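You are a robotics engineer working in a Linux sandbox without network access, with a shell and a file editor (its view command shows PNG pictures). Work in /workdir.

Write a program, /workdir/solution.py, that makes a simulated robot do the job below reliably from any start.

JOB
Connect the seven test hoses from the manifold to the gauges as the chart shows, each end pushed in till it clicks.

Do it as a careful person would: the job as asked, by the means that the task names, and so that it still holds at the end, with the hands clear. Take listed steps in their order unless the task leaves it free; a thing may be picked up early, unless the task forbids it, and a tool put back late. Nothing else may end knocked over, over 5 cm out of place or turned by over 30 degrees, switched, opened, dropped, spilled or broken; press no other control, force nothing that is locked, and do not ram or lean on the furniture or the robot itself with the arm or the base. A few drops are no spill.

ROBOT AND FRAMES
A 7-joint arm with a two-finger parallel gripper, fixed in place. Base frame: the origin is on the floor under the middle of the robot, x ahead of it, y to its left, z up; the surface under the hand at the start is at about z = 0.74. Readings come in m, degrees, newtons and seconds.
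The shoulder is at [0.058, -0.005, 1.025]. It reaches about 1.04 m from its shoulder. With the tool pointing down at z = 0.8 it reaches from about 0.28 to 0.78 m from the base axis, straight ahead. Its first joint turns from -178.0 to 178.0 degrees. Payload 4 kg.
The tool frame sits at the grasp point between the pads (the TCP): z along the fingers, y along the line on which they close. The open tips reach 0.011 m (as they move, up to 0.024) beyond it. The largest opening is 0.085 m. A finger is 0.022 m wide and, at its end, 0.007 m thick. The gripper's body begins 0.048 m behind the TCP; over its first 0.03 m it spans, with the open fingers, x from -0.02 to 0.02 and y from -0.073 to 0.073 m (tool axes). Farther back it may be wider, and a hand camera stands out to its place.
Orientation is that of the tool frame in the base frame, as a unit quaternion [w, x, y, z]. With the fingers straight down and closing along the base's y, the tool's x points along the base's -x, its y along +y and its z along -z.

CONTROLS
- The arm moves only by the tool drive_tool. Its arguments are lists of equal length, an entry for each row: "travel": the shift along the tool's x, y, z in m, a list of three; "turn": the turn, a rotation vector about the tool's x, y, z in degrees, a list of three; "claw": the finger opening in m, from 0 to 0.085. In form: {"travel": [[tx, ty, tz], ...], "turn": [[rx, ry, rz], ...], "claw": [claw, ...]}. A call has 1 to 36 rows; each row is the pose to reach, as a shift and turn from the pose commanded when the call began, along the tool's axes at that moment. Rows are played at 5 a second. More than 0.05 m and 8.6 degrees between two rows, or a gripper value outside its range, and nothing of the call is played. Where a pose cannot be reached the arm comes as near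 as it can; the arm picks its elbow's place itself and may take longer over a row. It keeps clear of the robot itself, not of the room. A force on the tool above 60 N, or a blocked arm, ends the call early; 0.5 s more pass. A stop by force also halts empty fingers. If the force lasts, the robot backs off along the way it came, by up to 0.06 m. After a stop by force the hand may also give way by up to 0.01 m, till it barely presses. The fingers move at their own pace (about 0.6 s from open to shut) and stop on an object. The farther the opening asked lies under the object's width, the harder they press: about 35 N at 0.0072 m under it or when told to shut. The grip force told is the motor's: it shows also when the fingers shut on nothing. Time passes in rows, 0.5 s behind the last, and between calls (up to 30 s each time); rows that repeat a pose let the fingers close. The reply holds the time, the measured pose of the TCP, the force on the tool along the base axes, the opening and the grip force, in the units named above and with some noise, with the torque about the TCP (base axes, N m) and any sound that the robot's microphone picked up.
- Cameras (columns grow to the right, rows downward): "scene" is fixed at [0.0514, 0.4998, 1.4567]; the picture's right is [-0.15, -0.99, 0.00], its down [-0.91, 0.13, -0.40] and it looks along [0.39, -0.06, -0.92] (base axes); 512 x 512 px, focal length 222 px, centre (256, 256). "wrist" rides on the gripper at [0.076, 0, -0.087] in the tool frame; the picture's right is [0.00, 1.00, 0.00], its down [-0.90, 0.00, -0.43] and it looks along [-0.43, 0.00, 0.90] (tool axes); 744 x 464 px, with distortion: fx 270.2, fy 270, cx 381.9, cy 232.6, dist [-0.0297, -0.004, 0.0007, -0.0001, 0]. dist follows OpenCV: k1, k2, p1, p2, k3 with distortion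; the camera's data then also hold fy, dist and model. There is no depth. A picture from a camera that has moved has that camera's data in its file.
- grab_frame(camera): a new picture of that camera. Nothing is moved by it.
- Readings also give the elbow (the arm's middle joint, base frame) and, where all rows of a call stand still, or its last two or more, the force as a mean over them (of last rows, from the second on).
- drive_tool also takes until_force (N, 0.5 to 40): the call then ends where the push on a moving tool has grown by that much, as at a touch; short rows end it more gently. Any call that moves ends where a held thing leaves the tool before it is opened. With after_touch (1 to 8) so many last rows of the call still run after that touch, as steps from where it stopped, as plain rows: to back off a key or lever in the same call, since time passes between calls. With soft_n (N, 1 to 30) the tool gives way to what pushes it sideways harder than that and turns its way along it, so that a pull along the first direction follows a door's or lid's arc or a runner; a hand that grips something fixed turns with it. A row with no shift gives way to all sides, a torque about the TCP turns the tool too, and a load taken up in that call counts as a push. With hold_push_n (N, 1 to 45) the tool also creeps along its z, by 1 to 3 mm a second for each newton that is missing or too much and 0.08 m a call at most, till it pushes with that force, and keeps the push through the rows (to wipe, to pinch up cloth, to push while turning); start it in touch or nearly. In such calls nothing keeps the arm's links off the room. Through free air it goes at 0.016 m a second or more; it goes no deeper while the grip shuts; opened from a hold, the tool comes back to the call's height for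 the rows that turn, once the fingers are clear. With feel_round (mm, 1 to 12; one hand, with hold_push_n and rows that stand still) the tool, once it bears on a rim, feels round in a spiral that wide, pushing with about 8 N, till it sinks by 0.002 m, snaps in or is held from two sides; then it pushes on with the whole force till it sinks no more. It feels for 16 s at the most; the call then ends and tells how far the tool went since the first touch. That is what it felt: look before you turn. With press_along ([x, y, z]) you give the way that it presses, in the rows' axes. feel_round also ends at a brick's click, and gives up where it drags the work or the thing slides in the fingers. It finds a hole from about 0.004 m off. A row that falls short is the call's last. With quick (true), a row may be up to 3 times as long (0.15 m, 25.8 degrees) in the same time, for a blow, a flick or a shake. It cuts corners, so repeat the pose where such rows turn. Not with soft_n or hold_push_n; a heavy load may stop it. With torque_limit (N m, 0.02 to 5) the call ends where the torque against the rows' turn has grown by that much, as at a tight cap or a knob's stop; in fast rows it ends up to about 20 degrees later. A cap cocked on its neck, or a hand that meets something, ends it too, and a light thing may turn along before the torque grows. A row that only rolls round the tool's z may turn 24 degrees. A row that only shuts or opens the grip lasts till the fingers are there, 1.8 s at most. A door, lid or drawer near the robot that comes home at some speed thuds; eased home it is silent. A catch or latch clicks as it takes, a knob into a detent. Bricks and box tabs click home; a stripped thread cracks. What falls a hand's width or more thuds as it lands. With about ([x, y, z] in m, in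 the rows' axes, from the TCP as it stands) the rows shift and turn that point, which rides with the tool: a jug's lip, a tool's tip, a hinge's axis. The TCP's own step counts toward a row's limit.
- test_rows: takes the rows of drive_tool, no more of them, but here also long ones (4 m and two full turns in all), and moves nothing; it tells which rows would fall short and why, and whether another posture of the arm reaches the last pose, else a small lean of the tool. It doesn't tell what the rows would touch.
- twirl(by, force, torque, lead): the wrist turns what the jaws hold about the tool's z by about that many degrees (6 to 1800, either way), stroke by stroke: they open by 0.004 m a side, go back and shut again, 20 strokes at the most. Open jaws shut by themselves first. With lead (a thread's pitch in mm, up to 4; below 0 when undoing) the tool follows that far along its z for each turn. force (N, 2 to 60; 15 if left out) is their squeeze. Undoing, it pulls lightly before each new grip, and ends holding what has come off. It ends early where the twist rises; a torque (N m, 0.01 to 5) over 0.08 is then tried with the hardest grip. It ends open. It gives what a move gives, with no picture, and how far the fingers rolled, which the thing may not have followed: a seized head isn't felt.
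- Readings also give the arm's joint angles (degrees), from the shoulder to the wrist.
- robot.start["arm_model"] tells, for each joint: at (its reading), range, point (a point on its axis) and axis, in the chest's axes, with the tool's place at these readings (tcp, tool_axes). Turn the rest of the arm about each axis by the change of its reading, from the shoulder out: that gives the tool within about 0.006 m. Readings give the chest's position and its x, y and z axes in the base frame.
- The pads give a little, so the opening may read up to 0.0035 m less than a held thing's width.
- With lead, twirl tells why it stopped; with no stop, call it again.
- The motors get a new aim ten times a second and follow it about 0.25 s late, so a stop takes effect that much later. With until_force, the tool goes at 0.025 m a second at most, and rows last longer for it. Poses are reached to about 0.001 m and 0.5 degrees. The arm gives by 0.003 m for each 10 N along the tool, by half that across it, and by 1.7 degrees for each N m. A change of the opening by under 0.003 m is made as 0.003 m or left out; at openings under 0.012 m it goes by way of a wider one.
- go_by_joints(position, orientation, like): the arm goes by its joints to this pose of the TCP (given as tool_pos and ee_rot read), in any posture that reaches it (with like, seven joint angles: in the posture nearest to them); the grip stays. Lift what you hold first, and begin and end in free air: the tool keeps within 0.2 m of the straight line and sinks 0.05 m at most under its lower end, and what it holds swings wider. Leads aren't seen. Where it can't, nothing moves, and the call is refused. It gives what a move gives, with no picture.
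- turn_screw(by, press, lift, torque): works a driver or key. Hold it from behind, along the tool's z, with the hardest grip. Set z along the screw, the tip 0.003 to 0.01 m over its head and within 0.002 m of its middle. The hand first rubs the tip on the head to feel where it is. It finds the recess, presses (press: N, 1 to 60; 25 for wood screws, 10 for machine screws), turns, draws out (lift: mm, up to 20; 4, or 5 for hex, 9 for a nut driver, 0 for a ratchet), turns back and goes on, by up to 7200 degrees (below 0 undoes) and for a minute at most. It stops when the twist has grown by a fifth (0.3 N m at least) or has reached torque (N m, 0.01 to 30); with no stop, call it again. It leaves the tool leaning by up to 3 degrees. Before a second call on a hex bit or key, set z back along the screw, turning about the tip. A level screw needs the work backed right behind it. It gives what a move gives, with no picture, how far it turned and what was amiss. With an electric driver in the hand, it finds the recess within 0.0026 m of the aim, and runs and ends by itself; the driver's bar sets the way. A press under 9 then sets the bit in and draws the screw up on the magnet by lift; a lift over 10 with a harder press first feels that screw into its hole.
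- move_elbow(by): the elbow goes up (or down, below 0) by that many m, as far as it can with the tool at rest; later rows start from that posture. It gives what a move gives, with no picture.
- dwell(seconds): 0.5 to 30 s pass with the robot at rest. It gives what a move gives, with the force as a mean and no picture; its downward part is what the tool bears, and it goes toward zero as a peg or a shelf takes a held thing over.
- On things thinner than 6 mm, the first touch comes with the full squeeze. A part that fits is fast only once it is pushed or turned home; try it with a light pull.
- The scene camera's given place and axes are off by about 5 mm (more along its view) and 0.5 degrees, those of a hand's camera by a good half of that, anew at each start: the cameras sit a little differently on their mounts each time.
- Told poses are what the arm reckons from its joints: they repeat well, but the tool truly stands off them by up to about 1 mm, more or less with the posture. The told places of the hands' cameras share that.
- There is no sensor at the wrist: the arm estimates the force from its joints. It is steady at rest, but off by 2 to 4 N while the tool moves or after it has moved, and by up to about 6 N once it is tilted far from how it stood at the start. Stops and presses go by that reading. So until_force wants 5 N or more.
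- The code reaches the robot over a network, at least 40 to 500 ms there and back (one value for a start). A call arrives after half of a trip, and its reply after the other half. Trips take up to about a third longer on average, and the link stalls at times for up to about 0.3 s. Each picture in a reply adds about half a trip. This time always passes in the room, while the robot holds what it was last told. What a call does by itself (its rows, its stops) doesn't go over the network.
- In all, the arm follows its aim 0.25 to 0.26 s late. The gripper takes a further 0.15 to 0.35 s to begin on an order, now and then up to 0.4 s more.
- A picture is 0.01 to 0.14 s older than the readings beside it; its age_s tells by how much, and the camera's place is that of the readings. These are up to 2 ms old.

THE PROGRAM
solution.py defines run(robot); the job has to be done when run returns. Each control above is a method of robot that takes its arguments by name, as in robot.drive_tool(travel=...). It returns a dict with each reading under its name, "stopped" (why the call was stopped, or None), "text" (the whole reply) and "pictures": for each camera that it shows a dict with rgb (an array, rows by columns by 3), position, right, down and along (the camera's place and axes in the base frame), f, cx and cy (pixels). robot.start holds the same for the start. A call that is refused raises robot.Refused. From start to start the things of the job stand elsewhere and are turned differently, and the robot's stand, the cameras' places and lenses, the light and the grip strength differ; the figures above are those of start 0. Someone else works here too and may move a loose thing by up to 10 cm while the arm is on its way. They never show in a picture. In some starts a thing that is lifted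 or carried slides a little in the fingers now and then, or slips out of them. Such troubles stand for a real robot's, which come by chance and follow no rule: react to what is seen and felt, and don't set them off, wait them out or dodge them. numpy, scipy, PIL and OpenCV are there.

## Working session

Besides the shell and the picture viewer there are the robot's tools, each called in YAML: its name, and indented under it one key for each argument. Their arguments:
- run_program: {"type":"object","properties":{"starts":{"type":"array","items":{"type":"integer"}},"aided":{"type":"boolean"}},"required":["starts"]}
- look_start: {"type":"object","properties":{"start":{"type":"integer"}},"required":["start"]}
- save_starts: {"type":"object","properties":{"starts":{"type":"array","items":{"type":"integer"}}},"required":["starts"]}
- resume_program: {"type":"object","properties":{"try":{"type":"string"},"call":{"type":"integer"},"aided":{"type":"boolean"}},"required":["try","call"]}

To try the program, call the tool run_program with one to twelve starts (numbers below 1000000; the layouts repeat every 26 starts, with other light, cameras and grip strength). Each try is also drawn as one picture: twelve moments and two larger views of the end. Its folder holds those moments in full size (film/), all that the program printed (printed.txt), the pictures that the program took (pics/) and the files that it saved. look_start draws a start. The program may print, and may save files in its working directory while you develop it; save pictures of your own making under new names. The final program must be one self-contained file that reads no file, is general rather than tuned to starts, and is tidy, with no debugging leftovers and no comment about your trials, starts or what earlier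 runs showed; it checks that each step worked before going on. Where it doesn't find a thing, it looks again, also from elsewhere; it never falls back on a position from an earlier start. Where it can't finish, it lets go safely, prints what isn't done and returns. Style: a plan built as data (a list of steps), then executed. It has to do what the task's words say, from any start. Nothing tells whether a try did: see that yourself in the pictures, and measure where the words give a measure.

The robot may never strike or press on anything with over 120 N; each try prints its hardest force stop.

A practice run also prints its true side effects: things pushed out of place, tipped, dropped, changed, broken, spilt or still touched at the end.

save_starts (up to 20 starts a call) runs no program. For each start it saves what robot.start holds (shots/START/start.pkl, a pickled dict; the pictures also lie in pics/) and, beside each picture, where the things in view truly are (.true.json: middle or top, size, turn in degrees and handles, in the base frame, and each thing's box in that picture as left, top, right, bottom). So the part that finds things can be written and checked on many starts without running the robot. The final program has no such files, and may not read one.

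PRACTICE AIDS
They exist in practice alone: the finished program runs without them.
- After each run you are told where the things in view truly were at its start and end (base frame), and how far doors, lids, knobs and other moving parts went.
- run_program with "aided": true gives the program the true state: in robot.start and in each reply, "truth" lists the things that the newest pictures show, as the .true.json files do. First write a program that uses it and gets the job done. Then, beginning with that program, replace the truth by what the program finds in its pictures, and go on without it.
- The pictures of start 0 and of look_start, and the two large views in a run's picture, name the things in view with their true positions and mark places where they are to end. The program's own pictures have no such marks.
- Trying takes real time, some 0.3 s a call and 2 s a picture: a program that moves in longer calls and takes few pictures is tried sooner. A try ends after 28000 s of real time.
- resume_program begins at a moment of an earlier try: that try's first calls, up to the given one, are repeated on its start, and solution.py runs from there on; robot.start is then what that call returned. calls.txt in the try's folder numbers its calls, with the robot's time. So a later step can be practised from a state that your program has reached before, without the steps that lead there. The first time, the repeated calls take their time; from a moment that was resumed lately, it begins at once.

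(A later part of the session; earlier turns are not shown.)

```bash
cd /workdir && cat dev/hooks.py dev/watches.py dev/full.py dev/x7.py dev/sub.py mk.sh lg.sh
```

```text
# ---- development hooks (not part of the final program)
import pickle as _pk, time as _tm, traceback as _tb
np.set_printoptions(suppress=True,linewidth=170,precision=4)
LOG=[]; _TXT=open('log.txt','w'); CALLS=[0]; JOB=[None]; STEP=[0]
def log(*a):
    _TXT.write(' '.join(str(x) for x in a)+'\n'); _TXT.flush()
def plain(x):
    if isinstance(x,Picture): return ('pic',getattr(x,'index',None))
    if isinstance(x,Bench): return ('bench',x.origin[0],x.origin[1],x.yaw)
    if isinstance(x,(tuple,list)): return [plain(y) for y in x]
    if isinstance(x,dict): return {k:plain(v) for k,v in x.items()}
    if isinstance(x,np.ndarray): return x.copy()
    return x if x is None or isinstance(x,(int,float,str,set,np.generic)) else str(type(x))
def rec(kind,**k):
    LOG.append(dict(kind=kind,call=CALLS[0],**plain(k)))
def dump(): _pk.dump(LOG,open('log.pkl','wb'))
class Counted:
    def __init__(s,r): s._r=r; s.start=r.start; s.Refused=r.Refused; s.truth=None; s.time=0
    def __getattr__(s,n):
        f=getattr(s._r,n)
        def g(**k):
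            CALLS[0]+=1
            try: r=f(**k)
            except s._r.Refused as e:
                log('!'+str(CALLS[0]),n,'REFUSED',str(e)[:300],LL(np.array(k.get('position',[0,0,0]))),np.round(k.get('like',[]))); raise
            if r.get('truth'): s.truth=r['truth']
            if 'joint angles' in r:
                s.time=r['time']
                extra=[l for l in r['text'].splitlines() if l.startswith('heard') or 'reach' in l or 'short' in l]
                like=('like',[int(a) for a in k['like']]) if 'like' in k and np.abs(np.array(k['like'])-r['joint angles']).max()>12 else ''
                odd=(r['stopped'] and 'until_force' not in k) or extra
                log(('!' if odd else '')+str(CALLS[0]),n[:5],r['time'],len(k.get('travel',[])),'q',[int(a) for a in r['joint angles']],LL(np.array(r['tool_pos'])),'F',r.get('mean force',r['wrist_force']),'o',r['opening'],r['grip_force'],r['stopped'] or '',extra or '',like)
                LOG.append(dict(kind='move',call=CALLS[0],n=n,time=r['time'],q=r['joint angles'],pose=tuple(read_pose(r)),F=r.get('mean force',r['wrist_force']),o=r['opening'],truth=[(t['name'],t['centre'],t.get('tilt')) for t in r.get('truth') or [] if 'hose' in t['name']]))
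            return r
        return g
def LB(p): return '(%.0f %.0f %.0f)'%tuple(np.array(p)*1000)
def LL(p):
    j=JOB[0]
    return '(%.1f %.1f %.1f)'%tuple(j.mover.room.bench.local(p)*1000) if j and j.mover.room else str(p)
def PL(pl):
    b=JOB[0].mover.room.bench; w=pl.way@b.axes
    return '%s az%.0f el%.0f s%.2f'%(LL(pl.centre),np.degrees(np.arctan2(w[1],w[0])),np.degrees(np.arcsin(w[2])),pl.score)
def HH(h): return '%s pitch %.1f yaw %.1f %.2f'%((h.centre*1000).round(1),np.degrees(np.arctan2(h.way[0],h.way[2])),np.degrees(h.way[1]),h.score)
def TT(colour,near=None,r=0.08):
    j=JOB[0]; near=j.arm.pose.p if near is None else near
    T=[t for t in (j.arm.robot.truth or []) if t['name']==f'{colour} hose plug']
    return ' '.join('T%s tilt %s'%(LL(np.array(t['centre'])),t.get('tilt')) for t in T if np.linalg.norm(t['centre']-near)<r)
_look=Arm.look
def _look2(self,camera='wrist'):
    p=_look(self,camera); p.index=CALLS[0]
    rec('pic',index=p.index,camera=camera,tool=p.tool,opening=self.opening,mount=self.mount.copy(),balance=self.balance.copy(),truth=getattr(self.robot,'truth',None),pose=self.pose)
    log(CALLS[0],'PIC',camera)
    return p
Arm.look=_look2
def state(j):
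    a=j.arm; room=j.mover.room
    return dict(step=STEP[0],mount=a.mount,balance=a.balance,eyes=np.array(a.eyes),eye=a.eye,aim=a.aim,claw=a.claw,clicks=a.clicks,
      reply={k:v for k,v in a.reply.items() if k not in('pictures','truth')},bench=room and room.bench,hoses=room and room.hoses,seated=room and room.seated,colour=j.hand.colour,held=j.hand.held,along=j.hand.along,curl=j.hand.curl,far_part=j.hand.far_part,squints=list(j.hand.squints),pops=a.pops,
      extra={k:v for k,v in vars(j).items() if isinstance(v,(int,float,list,dict,set,str))})
def un_hose(h): return Hose(h[0],h[1],[Plug(*p) for p in h[2]])
def restore(j,s):
    a=j.arm; a.mount,a.balance,a.eyes,a.eye,a.aim,a.claw,a.clicks=s['mount'],s['balance'],list(s['eyes']),Pose(*s['eye']),Pose(*s['aim']),s['claw'],s['clicks']
    a.reply=s['reply']; room=j.mover.room=Room(Bench(*s['bench'][1:]))
    room.hoses={c:un_hose(h) for c,h in s['hoses'].items()}; room.seated=dict(s['seated'])
    j.hand.along=s.get('along'); j.hand.curl=s.get('curl',0); j.hand.far_part=s.get('far_part') and un_hose(s['far_part']); j.hand.squints=list(s.get('squints',[0.0])); a.pops=s.get('pops',0); j.hand.colour=s['colour']; j.hand.held=s['held'] and Plug(*s['held']); vars(j).update(s['extra'])
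def watch(name,owner=None,say=None,keep=False,before=None):
    f=getattr(owner,name) if owner else globals()[name]
    def g(*a,**k):
        b=a[1:] if owner else a
        if keep: rec('state',at=name,args=b,state=state(JOB[0]))
        if before: log('>',CALLS[0],name,before(*a,**k))
        t=_tm.process_time()
        try: r=f(*a,**k)
        except Setback as e:
            log('<',CALLS[0],name,'SETBACK',e); raise
        t=_tm.process_time()-t
        rec(name,args=b,kw=k,result=r,cpu=t)
        if say: log('<',CALLS[0],name,'%.1fs'%t,say(r,*a,**k))
        return r
    setattr(owner,name,g) if owner else globals().__setitem__(name,g)
def GG(c): return 'none' if c.handle is None else 'cost %.1f %s tilt %.0f roll %.0f depth %.1f claw %.0f flip %d'%(c.cost,PL(c.handle),np.degrees(c.grasp.tilt),np.degrees(c.grasp.roll),c.grasp.depth*1000,c.grasp.claw*1000,c.grasp.flip)
def HO(h): return 'none' if not h else 'r%.2f '%(rating(h) if h.seen is not None else 0)+' | '.join(PL(p) for p in h.plugs)
def AZ(v):
    w=v@JOB[0].mover.room.bench.axes; return '%.0f'%np.degrees(np.arctan2(w[1],w[0]))
watch('find_hose'); watch('calibrate',say=lambda r,*a:str(r[1]*1000)); watch('follow_hose'); watch('free_ends',Finder,lambda r,s,P,c,p:' || '.join('%.2f sn%.2f %s'%(end_rating(h),h.seen.mean(),' '.join(PL(q) for q in h.plugs)) for h in r))
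watch('fit_held',say=lambda r,*a:HH(r)+' from '+HH(a[1])+' '+TH(a[0].tool)+' M'+LL(in_base(r,a[0].tool).centre))
def TH(P=None):
    j=JOB[0]; P=P or j.arm.pose
    T=[t for t in (j.arm.robot.truth or []) if t['name']==f'{j.hand.colour} hose plug' and np.linalg.norm(t['centre']-P.p)<0.05]
    return ' '.join('T%s tilt %s tool%s'%(LL(np.array(t['centre'])),t.get('tilt'),(P.R.T@(t['centre']-P.p)*1000).round(1)) for t in T)
watch('survey',Finder,lambda r,*a:''.join('\n     %s %s'%(c,HO(h)) for c,h in r.items()))
watch('locate',Finder,lambda r,s,c:'%s %d pics %s %s'%(c,len(r),HO(s.room.hoses[c]),TT(c,r=9)),keep=True)
watch('plug_grasp',Handler,lambda r,*a:GG(r),keep=True); watch('hose_grasp',Handler,lambda r,*a:GG(r)+' along %s'%r.along)
watch('pick',Handler,lambda r,s,*a:'o %.4f curl %.1f '%(s.arm.opening,s.curl)+HH(s.held)+' '+TH(),keep=True)
watch('resting_place',Handler,lambda r,s,*a:PL(r))
watch('holds_well',Plugger,lambda r,s,*a:str(r),keep=True); watch('find_pulled_plugs',Finder,lambda r,s:str(s.room.seated))
watch('lay_down',Handler,keep=True); watch('comb',Handler,keep=True); watch('combing_line',Handler,lambda r,s:LL(r[0].p)+LL(r[0].p+r[1]))
watch('approach',Plugger,lambda r,s,*a:PORTS[r[0]]+' lean '+AZ(r[1])+(' land '+LB(r[2]) if r[2] is not None else ''),keep=True)
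watch('port_shift',Plugger,lambda r,s,p,k,l:'%.1f %.1f n%d'%(r@l*1000,r@np.cross(UP,l)*1000,len(s.squints)))
watch('enter',Plugger,lambda r,s,p,l:'depth %.1f '%(s.depth(p)*1000)+HH(s.held)+' '+TH(),keep=True); watch('sweep',Plugger,lambda *a:'')
watch('push',Plugger,lambda r,s,p,*a:'%s depth %.1f '%(r,s.depth(p)*1000)+TT(s.colour))
watch('carry',Handler,before=lambda s,stops,*a:' '.join(LB(t.place)+'h'*t.hanging for t in stops)); watch('connections',Job,lambda r,s:str({c:s.room.hindering(c) for c in CHART if s.room.hindering(c)})+' '+' '.join(t.title.split()[-2] for t in r[::3]))
watch('seat',Plugger,keep=True); watch('leave',Plugger,keep=True); watch('recover',Job,lambda *a:'',keep=True)
_perform=Job.perform
def _perform2(self,step):
    rec('state',at='step',args=[step.title],state=state(self)); dump()
    log('=====',CALLS[0],'t=%.0f'%self.arm.robot.time,step.title)
    ok=_perform(self,step); STEP[0]+=1
    if not ok: log('===== FAILED',step.title)
    return ok
Job.perform=_perform2
_init=Job.__init__
def _init2(self,robot):
    _init(self,robot); JOB[0]=self
Job.__init__=_init2
def print(*a): log('PRINT',*a)
def revive(robot,name,call,at=None):
    import glob,builtins
    d=f'/workdir/runs/{name}'
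    L=_pk.load(open(d+'/log.pkl','rb')); s=[e for e in L if e['kind']=='state' and e['call']==call and at in(None,e['at'])][0]
    st,sight=[e for e in L if e['kind']=='origin'][0]['data']
    c=Counted(robot); c.start=st
    j=Job.__new__(Job); mv=Arm.move; lk=Arm.look
    Arm.move=lambda *a,**k:None
    def fake_look(self,*a):
        p=Picture(st['pictures']['wrist']); p.tool=read_pose(st); p.hide_fingers(READY); return p
    Arm.look=fake_look; j.__init__(c); Arm.move=mv; Arm.look=lk
    restore(j,s['state']); CALLS[0]=call; STEP[0]=s['state']['step']; c.time=s['state']['reply']['time']
    LOG.append(dict(kind='origin',call=call,data=(st,None)))
    return j,s
def guarded(f):
    import builtins
    try: f()
    except Exception:
        log(_tb.format_exc()); builtins.print('EXC',_tb.format_exc().splitlines()[-1])
    finally:
        j=JOB[0]
        if j and j.mover.room: rec('state',at='end',args=[],state=state(j)); builtins.print('seated',len(j.mover.room.seated),'t',j.arm.robot.time,'calls',CALLS[0])
        dump()
def origin(robot):
    st={k:v for k,v in robot.start.items() if k!='truth'}; st['pictures']={'wrist':st['pictures']['wrist']}
    LOG.append(dict(kind='origin',call=0,data=(st,None)))
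class Enough(Exception): pass
_p3=Job.perform
def _perform3(self,step):
    if STEP[0]>=globals().get('LIMIT',99) or self.arm.robot.time>globals().get('TMAX',9999): raise Enough()
    ok=_p3(self,step)
    if not ok and globals().get('STOP',0): raise Enough()
    return ok
Job.perform=_perform3
_run=run
def run(robot):
    origin(robot)
    def go():
        try: _run(Counted(robot))
        except Enough: pass
    guarded(go)
def run(robot):
    origin(robot)
    def go():
        global PLUG_GRASPS
        j=Job(Counted(robot)); a,h=j.arm,j.hand
        for st in j.preparation(): j.perform(st)
        rnd=np.random.default_rng(int(a.pose.p[0]*1e6)%1000)
        def show(tag):
            P=a.pose; T=[t for t in (a.robot.truth or []) if t['name']==f'{h.colour} hose plug' and np.linalg.norm(t['centre']-P.p)<0.05]
            s=''
            if T:
                t=min(T,key=lambda t:np.linalg.norm(t['centre']-P.p-P.R@PAD)); q=P.R.T@(t['centre']-P.p)*1000
                s='(%.0f,%.0f,%.0f|%s)'%(*q,t['tilt'])
            return '%s o%.1f g%.0f F%.0f %s'%(tag,a.opening*1000,a.reply['grip_force'],a.force[2],s)
        cols=[c for c in j.room.hoses if c!='black' and not j.room.hindering(c)]
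        deltas=list(rnd.permutation([0.0032,0.0045,None,0.0025,0.0032,None]))
        base=PLUG_GRASPS
        for n,delta in enumerate(deltas):
            if a.robot.time>400: break
            c=cols[n%len(cols)]; t0=[0,20,35,10][rnd.integers(4)]
            PLUG_GRASPS=base._replace(tilt=np.radians([t0]),roll=base.roll[:5])
            try:
                P=j.finder.locate(c); ch=h.plug_grasp(c,0)
                if not np.isfinite(ch.cost): continue
                h.pick(c,ch,P); out=[show('pick')]
                plug=h.resting_place(0.06); flat=holding(h.held,tip_of(plug),plug.way,UP)
                a.move(shifted(a.aim,0.03*UP))
                if np.linalg.norm(flat.p-a.aim.p)>0.22: h.let_go(); continue
                j.mover.travel(shifted(flat,0.03*UP),c); a.move(shifted(flat,0.005*UP),rest=1); out.append(show('air'))
                if delta: a.move(claw=a.opening-delta,rest=2); out.append(show('med'))
                plug=plug._replace(centre=at_height(plug.centre,np.interp(a.opening,[0.0148,0.0173],[0.0087,0.0075])))
                tilts=np.linspace(np.arctan2(h.held.way[2],h.held.way[0]),SQUARE.tilt,7)
                a.move(grasp_pose(plug,SQUARE._replace(tilt=tilts[0],depth=0.0)),step=0.003)
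                a.move(*(grasp_pose(plug,SQUARE._replace(tilt=t,depth=d)) for t,d in zip(tilts,np.linspace(0.0005,0.001,7))),degrees=5,rest=2); out.append(show('piv'))
                a.move(grasp_pose(plug,SQUARE._replace(depth=0.0022)),rest=2); out.append(show('p2'))
                a.move(grasp_pose(plug,SQUARE._replace(depth=0.0035)),rest=2); out.append(show('p3'))
                h.held=in_tool(plug,a.pose)
                a.move(shifted(a.aim,0.02*UP)); a.move(claw=0,rest=2); out.append(show('shut'))
                pic=a.look(); f=fit_held(pic,h.held,1.5); out.append('fit '+HH(f)+' guess '+HH(h.held))
                log('EXP',c[:3],'t0',t0,'d',delta,' | '.join(out))
                a.move(shifted(a.aim,-0.016*UP)); h.let_go(); a.move(shifted(a.aim,0.06*UP))
            except Setback as e:
                log('EXP',c[:3],'t0',t0,'d',delta,'SETBACK',e); j.recover()
    guarded(go)
def sub(f,a,b,n=1):
    f=f if '/' in f else [g for g in __import__('glob').glob('/workdir/src/*.py') if g.split('/')[-1].startswith(f)][0]
    s=open(f).read(); assert s.count(a)>=1,(f,a); open(f,'w').write(s.replace(a,b) if n==0 else s.replace(a,b,n))
#!/bin/bash
cd /workdir; if [ -z "$1" ]; then cat src/*.py > solution.py; else (cat src/*.py dev/hooks.py dev/watches.py; echo "$2"; cat dev/$1.py) > solution.py; fi; python3 -m py_compile solution.py
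#!/bin/bash
# lg.sh RUN from to [width] [all]
d=/workdir/runs/$1; [ -d $d ] || d=$(ls -d /workdir/runs/$1*|tail -1)
f="PIC|^[0-9]+ (drive|go_by|dwell)"; [ -n "$5" ] && f="PIC"
awk -v a=${2:-0} -v b=${3:-99999} '{s=$0; sub(/^[^0-9]*/,"",s); if ($0!~/^PRINT|^  |FAILED/) n=s+0; if(n>=a&&n<=b) print}' $d/log.txt | grep -vE "$f" | cut -c1-${4:-190}
```

```bash
cd /workdir && export OMP_NUM_THREADS=1 OPENBLAS_NUM_THREADS=1; cat dev/t_land.py; cat dev/t_z.py; python3 dev/t_z.py 032 | cut -c1-260 | head -50
```

```text
exec(open('/workdir/dev/common.py').read())
rows=[]
for pre in sys.argv[1:]:
  for d in sorted(glob.glob(f'/workdir/runs/{pre}*')):
    R=Run(d.split('/')[-1]); L=R.log; b=un_bench(R.of('state')[-1]['state']['bench'])
    for i,e in enumerate(L):
        if e['kind']=='approach' and e['result'][2] is not None:
            s=[x for x in L[:i] if x['kind']=='state'][-1]['state']; port,lean,land=e['result']; c=s['colour']
            nxt=[x for x in L[i+1:] if x['kind'] in('approach','leave','recover')][:1]
            if not nxt or nxt[0]['kind']!='leave': continue
            lv=nxt[0]['call']; loc=[x for x in L[i+1:] if x['kind']=='locate' and x['call']>lv][:1]
            if not loc: continue
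            def free(lo,hi):
                T=[(m['call'],b.local(np.array(p)),t) for m in L if m['kind']=='move' and lo<=m['call']<=hi for n,p,t in m['truth'] if n==c+' hose plug' and np.linalg.norm((p-b.ports[port])[:2])>0.015]
                T+=[(m['call'],b.local(np.array(t['centre'])),t.get('tilt')) for m in L if m['kind']=='pic' and lo<=m['call']<=hi for t in m['truth'] or [] if t['name']==c+' hose plug' and np.linalg.norm((t['centre']-b.ports[port])[:2])>0.015]
                return sorted(T,key=lambda t:t[0])
            T=free(lv,loc[0]['call']); g=[x for x in L[i+1:] if x['kind']=='plug_grasp' and x['call']>lv][0]['result']
            fh=[x for x in L[i+1:] if x['kind']=='fit_held'][0]['call']; T0=free(fh,fh+2)
            pos=T[-1][1] if T else (b.local(g[1][0]) if g[1] else None)
            way=g[1][1]@b.axes if g[1] and pos is not None and np.linalg.norm(b.local(g[1][0])-pos)<0.01 else None
            rows.append(dict(run=d.split('/')[-1],call=e['call'],c=c,port=port,lean=lean@b.axes,curl=s['curl'],land=land,pos=pos,pos0=T0[0][1] if T0 else None,way=way,cost=g[0],tilt=np.degrees(g[2][0]) if g[1] else None,root=b.local(b.ports[port]),pitch=np.degrees(np.arctan2(s['held'][1][0],s['held'][1][2]))))
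pickle.dump(rows,open('/tmp/land.pkl','wb'))
az=lambda v:np.degrees(np.arctan2(v[1],v[0]))
for r in sorted(rows,key=lambda r:(az(r['land']-r['root'])//25,r['curl']*np.cross(r['lean'],UP)@np.cross(UP,r['land']-r['root']))):
    w=unit((r['land']-r['root'])*[1,1,0]); u=r['curl']*np.cross(r['lean'],UP); p=r['pos']
    print('%-4s%5d %-3s %s lean%5.0f U%5.0f|%.1f| way%5.0f'%(r['run'][9:],r['call'],r['c'][:3],PORTS[r['port']][:1],az(r['lean']),az(u),abs(r['curl']),az(w)),'-> ' + ('?' if p is None else 'az%5.0f r%4.0f (%4.0f %4.0f %3.0f)'%(az(p-r['root']),np.linalg.norm((p-r['root'])[:2])*1000,*p*1000)), 'pl%5.0f'%az(r['way']) if r['way'] is not None else '   ?   ','c%.1f t%s'%(r['cost'],r['tilt'] and int(r['tilt'])), '' if r['pos0'] is None else 'pre(%.0f %.0f %.0f)'%tuple(r['pos0']*1000))
exec(open('/workdir/dev/common.py').read())
for d in sorted(glob.glob(f'/workdir/runs/{sys.argv[1]}*')):
    R=Run(d.split('/')[-1]); s=R.of('state')[-1]['state']; b=un_bench(s['bench']); hist={}
    for e in R.of('move'):
        for n,c,t in e['truth']:
            if 'plug' in n:
                k=np.linalg.norm((b.ports-c)[:,:2],axis=1).argmin()
                if np.linalg.norm((b.ports[k]-c)[:2])<0.004 and c[2]<0.806 and k in ENDS[n.split()[0]]:
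                    h=hist.setdefault(k,[])
                    z=round(c[2]*1000)-795
                    if not h or h[-1][1]!=z: h.append((e['call'],z))
    for k,h in hist.items():
        zs=[z for _,z in h]
        i=zs.index(min(zs))
        if max(zs[i:])>0: print(d.split('/')[-1],PORTS[k],' '.join('%d:%d'%x for x in h[max(0,i-1):][-14:]))
032_start0 E 74:4 75:0 121:1 221:2 1082:1 1083:0
032_start0 RELIEF 745:4 748:0 846:1 847:2
032_start12 C 86:4 87:0 119:1 122:2
032_start12 A 550:5 552:0 1026:9 1027:8 1028:9 1029:8 1030:6 1031:5 1036:6 1039:5 1040:4 1041:0
032_start12 RELIEF 603:4 604:0 609:3 968:2
032_start14 C 344:4 345:0 513:1 515:2 517:1 537:5 1262:10 1263:9 1265:8 1266:6 1274:5 1275:0
032_start14 TOOL 451:10
032_start17 E 96:5 110:0 199:1
032_start17 F 646:0 764:1
032_start18 A 135:5 148:0 176:1
032_start2 G 191:0 864:1
032_start2 C 281:5 288:0 361:1 761:0
032_start2 F 421:5 425:0 561:1
032_start2 D 867:3 1031:9 1032:10 1033:9 1034:7 1035:6 1036:7 1041:6 1042:4 1044:0 1075:1 1078:2 1177:10 1178:9
032_start20 C 250:4 253:0 285:1 309:2 311:1 312:2 314:1 317:2 402:3
032_start21 E 494:5 501:0 1034:2
032_start22 A 582:4 584:0 641:1 848:0
032_start22 RELIEF 635:4 636:0 641:1
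032_start5 B 730:3 732:1 733:3 734:6
032_start8 D 832:4 833:0 881:1 883:2
```

```bash
cd /workdir && cat dev/common.py dev/t_why.py dev/fake.py; grep -h "push" runs/032_*/log.txt | grep True | awk '{print $7}' | sort -n | awk '{a[NR]=$1} END{for(i=1;i<=NR;i+=1) printf "%s ",a[i]}'
```

```text
import glob, json, pickle, sys, time, os
for _f in sorted(glob.glob('/workdir/src/*.py')):
    exec(compile(open(_f).read(), _f, 'exec'))
def load(png):
    d=json.load(open(png[:-4]+'.json')); d['rgb']=cv2.imread(png)[...,::-1].copy()
    return Picture(d)
def pics(run,cam='wrist'): return [load(f) for f in sorted(glob.glob(f'/workdir/runs/{run}/pics/*_{cam}.png'))]
def save(name,img): cv2.imwrite(f'/workdir/v/{name}.png',np.clip(img,0,255).astype(np.uint8)[...,::-1] if img.ndim==3 else np.clip(img,0,255).astype(np.uint8))
def grid(ims,n):
    h=max(i.shape[0] for i in ims); w=max(i.shape[1] for i in ims)
    ims=[np.pad(i,((0,h-i.shape[0]),(0,w-i.shape[1]),(0,0))) for i in ims]
    ims+= [np.zeros_like(ims[0])]*(-len(ims)%n)
    return np.vstack([np.hstack(ims[i:i+n]) for i in range(0,len(ims),n)])
S14=(0,2,6,12,14,15,17,18,20,23,24,25)
def cal14(s):
    o,yaw,m=pickle.load(open('/workdir/cal14.pkl','rb'))[s]
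    P=pics(f'014_start{s}')[1:]
    for p in P: p.remount(m)
    return Bench(o[0],o[1],yaw),m,P
def truth(s):
    T=[]
    for c in ('scene','wrist'):
        for t in json.load(open(f'/workdir/shots/{s%26}/pics/000_{c}.true.json'))['things']:
            if not any(t['name']==u['name'] and t['centre']==u['centre'] for u in T): T.append(t)
    return T
EYE=Pose(np.array([0.076,0,-0.087]),np.array([[0,-0.9026,-0.4305],[1,0,0],[0,-0.4305,0.9026]]))
def tool_of(p,eye=EYE):
    R=p.told.R@eye.R.T
    return Pose(p.told.p-R@eye.p,R)
def prep14(s):
    b,m,P=cal14(s)
    g=lattice(b.world([0,0.05,0.003]),b.ex,b.ey,0.42,0.1,0.004)
    im=sample(P[0].rgb,P[0].project(g)); grey=np.median(im[abs(b.local(g)[...,0])>0.2],0)
    for k,p in enumerate(P):
        p.rgb*=grey.mean()/grey
        p.tool=tool_of(p); p.hide_fingers(0.085 if k<8 else (0.03,0.017,0,0)[k-8])
    return b,m,P
def draw_plug(img,p,pl,col=(255,0,255),z=1):
    side=unit(np.cross(pl.way,pl.centre-p.position))
    prof=[(-25,4.4),(-13,4.4),(-13,6),(-9,6),(-8.2,8.4),(12.2,8.4),(13,3.5),(25,3.5)]
    pts=np.array([pl.centre+(s*pl.way+r*side)/1000 for s,r in prof+[(s,-r) for s,r in prof[::-1]]])
    cv2.polylines(img,[((p.project(pts)+0.5)*z*16-8).astype(np.int32)],True,col,1,cv2.LINE_AA,4)
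np.set_printoptions(suppress=True,linewidth=170,precision=4)
def tri(obs):
    A=np.zeros((3,3));b=np.zeros(3)
    for c,uv in obs:
        d=c.rays(np.array(uv,float))[0]; M=np.eye(3)-np.outer(d,d); A+=M; b+=M@c.position
    return np.linalg.solve(A,b)
COL=dict(red=(255,0,0),orange=(255,140,0),yellow=(255,255,0),green=(0,255,0),blue=(0,120,255),white=(255,0,255),black=(0,255,255))
class Run:
    def __init__(s,name):
        s.dir=sorted(glob.glob(f'/workdir/runs/{name}*'))[-1] if not os.path.isdir(f'/workdir/runs/{name}') else f'/workdir/runs/{name}'
        s.log=pickle.load(open(s.dir+'/log.pkl','rb')); s.meta={e['index']:e for e in s.log if e['kind']=='pic'}
        s.files=sorted(glob.glob(s.dir+'/pics/*.png'),key=lambda f:int(os.path.basename(f).split('_')[0])); s.cache={}
        s.files=[f for f in s.files if not os.path.basename(f).startswith('000')]
        s.file=dict(zip(sorted(s.meta),s.files[-len(s.meta):] if len(s.files)>=len(s.meta) else s.files))
    def pic(s,i):
        if isinstance(i,(tuple,list)): i=i[1]
        if i not in s.cache:
            e=s.meta[i]; p=load(s.file[i]); p.index=i
            if e['camera']=='wrist':
                p.tool=Pose(*e['tool']); p.rgb*=e['balance']; p.remount(e['mount']); p.hide_fingers(e['opening'])
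            if len(s.cache)>25: s.cache.clear()
            s.cache[i]=p
        return s.cache[i]
    def of(s,kind): return [e for e in s.log if e['kind']==kind]
def un_hose(h): return Hose(h[0],h[1],[Plug(*p) for p in h[2]])
def un_bench(b): return Bench(*b[1:])
def draw_hose(img,p,h,c,z=1):
    cv2.polylines(img,[((p.project(h.points)+0.5)*z*16-8).astype(np.int32)],False,COL[c],1,cv2.LINE_AA,4)
    for pl in h.plugs: draw_plug(img,p,pl,COL[c],z)
def u8(p): return np.ascontiguousarray(np.clip(p.rgb,0,255).astype(np.uint8))
exec(open('/workdir/dev/common.py').read())
class A: pass
def build(R,s):
    st=R.of('origin')[0]['data'][0]
    arm=A(); arm.joints=Kinematics(st); arm.reply=s['reply']; arm.pose=read_pose(s['reply']); arm.posture=np.radians(s['reply']['joint angles']); arm.opening=s['reply']['opening']
    m=Mover.__new__(Mover); m.arm=arm; m.random=np.random.default_rng(0); m.room=Room(un_bench(s['bench']))
    m.room.hoses={c:un_hose(h) for c,h in s['hoses'].items()}; m.room.seated=dict(s['seated'])
    h=Plugger(m); h.colour=s['colour']; h.held=s['held'] and Plug(*s['held']); h.along=s.get('along'); h.curl=s.get('curl',0); h.far_part=s.get('far_part') and un_hose(s['far_part'])
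    return h
if __name__=='__main__':
  for a in sys.argv[1:]:
    n,c=a.split(':'); R=Run(n); e=[e for e in R.of('state') if e['call']==int(c) and e['at']=='plug_grasp'][0]
    h=build(R,e['state']); colour=e['args'][0]; hose=h.room.hoses[colour]; pl=settled(hose.plugs[0]); b=h.bench
    print(a,colour,'plug',(b.local(pl.centre)*1000).round(),(pl.way@b.axes).round(2),'anchor',h.room.anchors(colour),'r',np.linalg.norm(pl.centre[:2]).round(2))
    side,up=across(pl.way); rel=(hose.points[::-1]-pl.centre)@np.stack([pl.way,side,up],1)*1000
    print('   hose',' '.join('(%d %d %d)'%tuple(p) for p in rel[::6]))
    for t in (20,35,45,56,66):
        P=stacked([grasp_pose(pl,Grasp(np.radians(t),0,0,0.028,1))])
        print('   tilt',t,'own',np.round(np.ravel(h.room.gaps(P,0.028,[without(hose,pl)]))*1000),'others',np.round(np.ravel(h.room.gaps(P,0.028,h.room.others(colour)))*1000)[1:],'strain',h.mover.postures(P)[1].round(1),np.degrees(h.mover.postures(P)[0]).round())
# offline planner test with a kinematic stand-in for the robot; usage: fake.py RUN
import os,sys; os.makedirs('/tmp/fake'+sys.argv[1],exist_ok=True); os.chdir('/tmp/fake'+sys.argv[1])
exec(open('/workdir/dev/common.py').read())
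for _f in ('hooks','watches'): exec(compile(open(f'/workdir/dev/{_f}.py').read(),_f,'exec'))
import builtins
name=sys.argv[1]; start=int(name.split('start')[1])
st=pickle.load(open(f'/workdir/shots/{start%26}/start.pkl','rb'))
class Fake:
    class Refused(Exception): pass
    def __init__(s):
        s.start=st; s.k=Kinematics(st); s.pose=read_pose(st); s.q=np.radians(st['joint angles']); s.o=0.085; s.t=0; s.heard=''; s.F=0
        pic=Picture(st['pictures']['wrist']); s.eye=Pose(s.pose.R.T@(pic.told.p-s.pose.p),s.pose.R.T@pic.told.R)
    def rep(s,short=False):
        x,y,z,w=Rotation.from_matrix(s.pose.R).as_quat(); h=s.heard; s.heard=''
        return {'time':round(s.t,1),'tool_pos':s.pose.p.tolist(),'ee_rot':[w,x,y,z],'joint angles':np.degrees(s.q).tolist(),'wrist_force':[0,0,0],'opening':s.o,'grip_force':5,'stopped':None,'text':h+('\nout of reach' if short else '')}
    def drive_tool(s,travel,turn,claw,**k):
        s.t+=0.2*len(travel)+0.9
        s.pose=Pose(s.pose.p+s.pose.R@travel[-1],s.pose.R@Rotation.from_rotvec(turn[-1],degrees=True).as_matrix())
        q,ok=s.k.solve(s.pose.p[None],s.pose.R[None],0); s.q=q[0]
        if claw[-1]>0: s.o=claw[-1]
        elif s.o>0.0177 or s.o>0.016: s.o=0.0093 if abs(s.o-0.022)<1e-6 else 0.003 if s.thin else 0.0176
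        return s.rep(not ok[0])
    def go_by_joints(s,position,orientation,like):
        w,x,y,z=orientation; s.pose=Pose(np.array(position),Rotation.from_quat([x,y,z,w]).as_matrix())
        s.t+=abs(np.radians(like)-s.q).max()/np.radians(20)+1; s.q=np.radians(like); return s.rep()
    def dwell(s,seconds): s.t+=seconds; return s.rep()
    def grab_frame(s,camera):
        d=dict(st['pictures']['wrist']); R=s.pose.R@s.eye.R; s.t+=0.5
        d.update(position=s.pose.p+s.pose.R@s.eye.p,right=R[:,0],down=R[:,1],along=R[:,2]); return {'text':'','pictures':{'wrist':d}}
fake=Fake(); job=Job(Counted(fake)); R=Run(name)
job.mover.room=Room(un_bench(R.of('survey')[0]['bench'])) if 'bench' in R.of('survey')[0] else None
if job.room is None:
    s=[e for e in R.of('state') if e['state']['hoses']][0]['state']; job.mover.room=Room(un_bench(s['bench'])); job.room.hoses={c:un_hose(h) for c,h in s['hoses'].items()}
else:
    job.room.hoses={c:un_hose(v[0][0]) for c,v in pickle.load(open('/workdir/v/survey.pkl','rb'))[name].items()}
def find_hose(pictures,colour,bench,*a):
    h=job.room.hoses[colour]
    if not h.plugs:
        w=unit((h.points[-1]-h.points[0])*[1,1,0]); c=h.points[-1]*[1,1,0]+0.7475*UP; pts=np.linspace(c-0.025*w,c-0.25*w,57)
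        h=Hose(pts,np.ones(len(pts)),[Plug(c,w,0.8),Plug(pts[-1]-0.025*w,-w,0.8)])
    return Hose(h.points,np.ones(len(h.points)),h.plugs)
def follow_hose(pictures,colour,plug,ceiling):
    h=job.room.hoses[colour]; w=unit((h.points[-1]-h.points[0])*[1,1,0])
    return Hose(h.points,np.ones(len(h.points)),[plug]+(h.plugs or [Plug(h.points[-1]*[1,1,0]+0.748*UP+0.025*w,w,0.8)]))
find_plugs=lambda *a:[]
fit_plug=lambda pictures,colour,guess,*a:guess
fit_held=lambda pictures,guess,pivot:guess._replace(score=0.7)
spot_port=lambda *a:None
Finder.refresh=lambda *a:None
_pick=Handler.pick
def pick(self,c,ch,P): fake.thin=ch.along is not None; return _pick(self,c,ch,P)
Handler.pick=pick
_push=Plugger.push
def push(self,port,lean,force,*a):
    if force>20: self.arm.move(holding(self.held,self.bench.ports[port]-0.012*UP,-UP,lean)); return True
    return _push(self,port,lean,force,*a)
Plugger.push=push
def go():
    for step in job.connections(): job.perform(step)
guarded(go)
assert b'__main__' not in open('log.pkl','rb').read()
10.9 12.1 12.1 12.2 12.3 12.3 12.3 12.5 12.5 12.6 12.6 12.7 12.7 12.7 12.7 12.7 12.7 12.8 12.9 12.9 12.9 12.9 12.9 13.0 13.0 13.0 13.0 13.0 13.1 13.1 13.1 13.2 13.2 13.2 13.2 13.2 13.2 13.2 13.3 13.3 13.3 13.4 13.4 13.4 13.4 13.4 13.4 13.5 13.6 13.6 13.6 13.6 13.6 13.6 13.6 13.7 13.7 13.7 13.7 13.8 13.8 13.8 13.8 13.8 13.9 13.9 14.0 14.0 14.0 14.0 14.0 14.0 14.0 14.1 14.1 14.1 14.2 14.2 14.2 14.3 14.3 14.3 14.4 14.4 14.5 14.5 14.5 14.5 14.5 14.6 14.6 14.6 14.6 14.6 14.6 14.6 14.7 14.7 14.7 14.7 14.7 14.8 14.8 14.9 14.9 14.9 14.9 14.9 14.9 14.9 15.0 15.0 15.0 15.0 15.0 15.1 15.1 15.1 15.1 15.1 15.1 15.1 15.1 15.1 15.2 15.2 15.2 15.2 15.2 15.2 15.2 15.2 15.2 15.3 15.3 15.3 15.3 15.3 15.3 15.3 15.3 15.3 15.4 15.4 15.4 15.4 15.5 15.5 15.5 15.7 15.8 15.8 15.9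 15.9 16.1 16.1 16.1 16.1 16.2 16.2 
```

```bash
cd /workdir && export OMP_NUM_THREADS=1 OPENBLAS_NUM_THREADS=1; python3 dev/t_land.py 032 | cut -c1-130
```

```text
20    723 blu B lean  -10 U   80|1.0| way -150 -> az -168 r 152 (-239  -32   7) pl -135 c1.6 t45 pre(-239 -32 8)
20    604 gre D lean  -50 U   40|1.0| way -160 -> az -168 r 176 (-173  -36  17) pl -100 c3.3 t20 pre(-171 -40 22)
18    984 whi E lean  -60 U   30|1.0| way -155 -> az -157 r 146 ( -90  -56  19) pl -111 c0.2 t45 pre(-95 -59 19)
12    386 ora F lean  -60 U   30|0.8| way -155 -> az -142 r 101 (  11  -63  14) pl  -38 c1.8 t35 
14    636 ora F lean  -70 U   20|1.0| way -160 -> az -151 r 131 ( -25  -63  18) pl -119 c0.0 t56 
20    439 ora F lean  -60 U -150|1.0| way -155 -> az -161 r 194 ( -94  -62  18) pl -116 c0.6 t45 pre(-95 -61 18)
18    441 gre D lean  -40 U -130|0.2| way -155 -> az -149 r 201 (-172 -104  13) pl -120 c0.2 t45 pre(-174 -103 13)
2     390 ora F lean  -50 U -140|0.8| way -155 -> az -163 r 189 ( -90  -55   9) pl   98 c3.0 t0.0 pre(-91 -54 9)
12    293 whi E lean  -50 U -140|1.0| way -155 -> az -141 r 209 (-118 -131  11) pl -108 c0.2 t45 pre(-117 -132 10)
20    125 bla G lean  -50 U -140|1.0| way -155 -> az -146 r 209 ( -38 -118   9) pl -114 c0.7 t45 
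18    524 ora F lean  -50 U -140|1.0| way -160 -> az -112 r 213 (  12 -198 -40)    ?    cinf tNone pre(10 -196 -42)
14   1111 blu B lean  -50 U -140|1.0| way -160 -> az  128 r 246 (-242  194  12) pl  140 c0.2 t45 
11    650 bla G lean  -40 U -130|1.0| way -155 -> az -147 r 203 ( -34 -112  13) pl -115 c0.2 t45 
14    149 bla G lean  -40 U -130|1.0| way -155 -> az -105 r 199 (  82 -192 -77)    ?    cinf tNone 
12     57 yel C lean  -40 U -130|1.0| way -155 -> az -117 r 215 (-144 -191 -95)    ?    cinf tNone 
12    202 bla G lean  -40 U -130|1.0| way -155 -> az -145 r 200 ( -28 -116  11) pl -110 c0.5 t45 
8     961 blu B lean  -40 U -130|1.0| way -155 -> az -154 r 166 (-239  -73   7) pl -121 c0.2 t45 pre(-239 -73 7)
0      42 whi E lean  -30 U -120|1.0| way -155 -> az -108 r 202 ( -16 -193 -93)    ?    c3.5 t45 pre(-18 -194 -67)
11    286 ora F lean  -40 U   50|1.0| way -150 -> ?    ?    cinf tNone 
2     142 bla G lean  -40 U -130|0.8| way -150 -> az -150 r 191 ( -30  -95  13) pl -137 c0.2 t45 
14     54 whi E lean  -40 U -130|1.0| way -150 -> az -129 r 188 ( -73 -146  10) pl  -94 c0.8 t45 pre(-81 -146 11)
20     42 whi E lean -160 U  -70|1.0| way  -25 -> az  -33 r 188 ( 202 -103   8) pl  -71 c0.5 t45 pre(202 -103 8)
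8     495 red A lean -140 U  -50|1.0| way  -25 -> az  -55 r 234 (  -2 -192 -21)    ?    cinf tNone pre(19 -179 5)
8     800 gre D lean -140 U  -50|1.0| way  -25 -> az  -62 r 220 ( 104 -194 -77)    ?    c1.6 t35 
8     710 whi E lean -140 U  -50|1.0| way  -25 -> az  -18 r 144 ( 182  -44  14) pl  -71 c0.9 t45 pre(184 -45 13)
11    190 gre D lean -140 U  -50|1.0| way  -30 -> az  -39 r 202 ( 156 -128  11) pl  -64 c0.0 t56 pre(164 -122 11)
22    651 whi E lean -130 U  -40|1.0| way  -25 -> az  -46 r 186 ( 173 -135  11) pl  -83 c0.6 t45 pre(176 -136 13)
22    752 gre D lean -120 U  150|1.0| way  -30 -> az   -5 r 276 ( 275  -22   7) pl    5 c0.8 t35 pre(291 -21 11)
12    514 red A lean -120 U  150|1.0| way  -30 -> az  -40 r 142 ( -26  -92  13) pl  -92 c1.7 t35 pre(-28 -92 13)
14    759 red A lean -120 U  150|1.0| way  -30 -> az  -40 r 149 ( -20  -96  13) pl  -60 c0.4 t56 pre(-20 -96 13)
0     392 yel C lean -120 U  150|1.0| way  -30 -> az  -19 r 150 (  97  -49  21) pl  -73 c0.4 t45 pre(96 -48 21)
17     42 whi E lean -120 U  150|0.8| way  -30 -> az  -11 r 156 ( 198  -29   8) pl  -58 c6.4 t0.0 pre(199 -30 10)
17    570 ora F lean -120 U  150|1.0| way  -30 -> az  -25 r 162 ( 236  -70   7) pl  -53 c1.6 t35 
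12    749 blu B lean -120 U  150|0.4| way  -25 -> az  -24 r 177 (  72  -71  16) pl  -74 c0.8 t35 pre(74 -65 17)
21    470 whi E lean -120 U  150|1.0| way  -25 -> az  -17 r 132 ( 171  -38   7) pl  -81 c3.0 t0.0 pre(171 -40 10)
5     334 red A lean -130 U  140|0.5| way  -30 -> az  -26 r 175 (  22  -76  15) pl  -75 c0.6 t45 pre(21 -68 17)
22    558 red A lean -130 U  140|0.7| way  -30 -> az  -20 r 179 (  33  -61  17) pl  -67 c0.5 t45 pre(32 -61 17)
2    1018 gre D lean -130 U  140|0.8| way  -30 -> az   -9 r 171 ( 169  -27  10) pl  -94 cinf t56 pre(170 -27 10)
5     442 whi E lean -130 U  140|0.7| way  -25 -> az  -33 r 111 ( 137  -61  22) pl  -88 c0.9 t45 pre(137 -61 22)
20    527 red A lean -140 U  130|1.0| way  -30 -> az  -59 r 186 ( -39 -159   8) pl  -98 c1.5 t35 pre(-45 -159 8)
5     160 yel C lean -140 U  130|1.0| way  -30 -> az  -39 r 143 (  67  -89  14) pl  -82 c0.9 t45 pre(67 -89 14)
14    318 yel C lean -140 U  130|1.0| way  -30 -> az  -26 r 176 ( 113  -76  15) pl  -58 c0.2 t45 pre(118 -73 15)
2     259 yel C lean -140 U  130|1.0| way  -30 -> az  -27 r 131 (  72  -59  19) pl  -71 c0.9 t45 pre(73 -58 19)
18    668 yel C lean -140 U  130|1.0| way  -30 -> az  -31 r 168 (  99  -86  13) pl  -89 c1.9 t35 pre(97 -87 13)
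11     42 red A lean -140 U  130|1.0| way  -30 -> az  -67 r  62 (-111  -57  20)    ?    c3.0 t0.0 pre(-95 -56 17)
20    225 yel C lean -160 U  110|1.0| way  -30 -> az  -63 r 211 (  51 -188 -90)    ?    cinf tNone pre(53 -190 -79)
2     746 gre D lean -160 U  -70|1.0| way  -20 -> az  -64 r 216 (  96 -193 -92)    ?    cinf tNone 
2      42 whi E lean -150 U  -60|1.0| way  -25 -> az  -20 r 192 ( 225  -67   8) pl  -54 c1.7 t35 pre(225 -66 8)
17    826 red A lean -140 U  -50|1.0| way  -25 -> az  -32 r 191 (  28 -100  13) pl  -66 c0.9 t45 pre(29 -99 12)
14    946 gre D lean -140 U  -50|1.0| way  -25 -> az  -35 r 211 ( 172 -122  12) pl  -64 c0.2 t45 pre(172 -122 12)
18    118 red A lean -140 U  -50|0.8| way  -25 -> az  101 r  40 (-143   39   8) pl   29 cinf t56 pre(-127 25 65)
2     631 red A lean -130 U  -40|1.0| way  -20 -> az  -31 r 193 (  31  -99   7) pl  -31 c1.5 t35 pre(32 -100 9)
11    757 whi E lean -130 U  -40|1.0| way  -25 -> az  -31 r 182 ( 201  -95  11) pl  -72 c0.2 t45 pre(216 -101 17)
12    632 gre D lean -120 U  -30|1.0| way  -20 -> az  -31 r 206 ( 177 -106  10) pl  -62 c0.8 t35 pre(177 -106 11)
5     526 gre D lean -120 U  -30|1.0| way  -20 -> az  -55 r 236 ( 137 -192 -21)    ?    c0.0 t56 pre(138 -192 -20)
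17   1047 blu B lean -120 U  -30|0.9| way  -20 -> az  -24 r 282 ( 168 -113   7) pl  -12 c0.1 t56 pre(171 -107 11)
0     763 gre D lean -120 U  -30|0.3| way  -25 -> az  -33 r 211 ( 176 -116  11) pl  -66 c0.9 t45 pre(176 -116 11)
0     878 blu B lean -110 U  160|1.0| way  -20 -> az  -20 r 236 ( 131  -82  11) pl  -50 c0.8 t35 pre(131 -81 10)
0     677 red A lean -110 U  160|1.0| way  -20 -> az  -24 r 176 (  26  -72  15) pl  -76 c1.0 t45 pre(25 -71 17)
21    703 gre D lean -110 U  -20|1.0| way  -20 -> az  -24 r 210 ( 192  -85  12) pl  -62 c0.8 t35 pre(193 -86 13)
11    853 blu B lean -110 U  160|0.8| way  -20 -> az  -30 r 231 ( 109 -116   8) pl  -37 c0.8 t35 pre(109 -116 8)
17    369 yel C lean -110 U  160|1.0| way  -20 -> az  -26 r 177 ( 114  -78  15) pl  -72 c0.9 t45 pre(113 -77 14)
11    542 yel C lean -120 U  150|0.5| way  -25 -> az  -23 r 182 ( 122  -72   7) pl   60 c1.3 t45 pre(122 -72 7)
18    776 bla G lean  -70 U   20|0.2| way   20 -> az   24 r 112 ( 238   45  11) pl   12 c0.2 t45 
0     589 ora F lean -120 U  150|1.0| way    0 -> az   -7 r 175 ( 264  -21  10) pl  -43 c0.6 t45 
17    252 bla G lean -110 U  160|1.0| way   20 -> az   32 r 145 ( 258   77   8) pl   -1 c1.4 t35 
5      42 bla G lean  170 U   80|1.0| way   20 -> az   69 r 191 ( 203  179   7) pl   96 cinf t56 
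21    272 ora F lean -150 U  120|1.0| way   15 -> az   22 r 255 ( 327   94   7) pl   40 c0.2 t45 
22     42 bla G lean -140 U  -50|1.0| way   40 -> az   28 r 207 ( 317   98   7) pl    0 c0.2 t45 
5     243 ora F lean -150 U  -60|1.0| way   35 -> az   15 r 212 ( 295   55   7) pl   38 c2.1 t45 
22    240 ora F lean -140 U  -50|1.0| way   50 -> az   57 r 157 ( 174  132   7) pl   88 cinf t56 
21     62 bla G lean -140 U  -50|1.0| way   35 -> az   -8 r 216 ( 349  -28   7) pl  -32 c1.7 t56 
22    443 ora F lean -130 U  -40|1.0| way   35 -> az   15 r 156 ( 240   41   7) pl   54 c2.0 t45 
0     291 bla G lean -130 U  -40|1.0| way   25 -> az    2 r 220 ( 355    8   7) pl  -18 c0.0 t56 
8     387 ora F lean -180 U  -90|1.0| way   35 -> az   29 r  88 ( 167   43   9) pl   85 c2.5 t-10 pre(167 44 10)
8      42 bla G lean  170 U -100|1.0| way   40 -> az   18 r 131 ( 259   41   7) pl   59 c1.3 t45 
22    125 yel C lean -110 U  160|1.0| way  150 -> az  136 r 211 (-197  146  19) pl  174 c0.2 t45 pre(-194 147 19)
5     664 blu B lean -100 U  170|1.0| way  150 -> az  144 r 164 (-222   97  15) pl -177 c0.0 t56 pre(-222 98 15)
21    804 blu B lean  -90 U   -0|1.0| way  170 -> az  167 r  96 (-183   22  14) pl -167 c1.5 t45 pre(-186 21 13)
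22   1088 blu B lean -100 U  -10|1.0| way  160 -> az -101 r 100 (-110  -98   9) pl  -94 c2.4 t0.0 pre(-118 -99 8)
21    170 yel C lean -100 U  170|1.0| way  155 -> az  157 r 188 (-218   74  11) pl -180 c0.1 t56 pre(-219 79 12)
21    369 red A lean  -80 U -170|1.0| way  170 -> az  162 r 172 (-298   54   9) pl -155 c0.2 t45 pre(-303 59 9)
```

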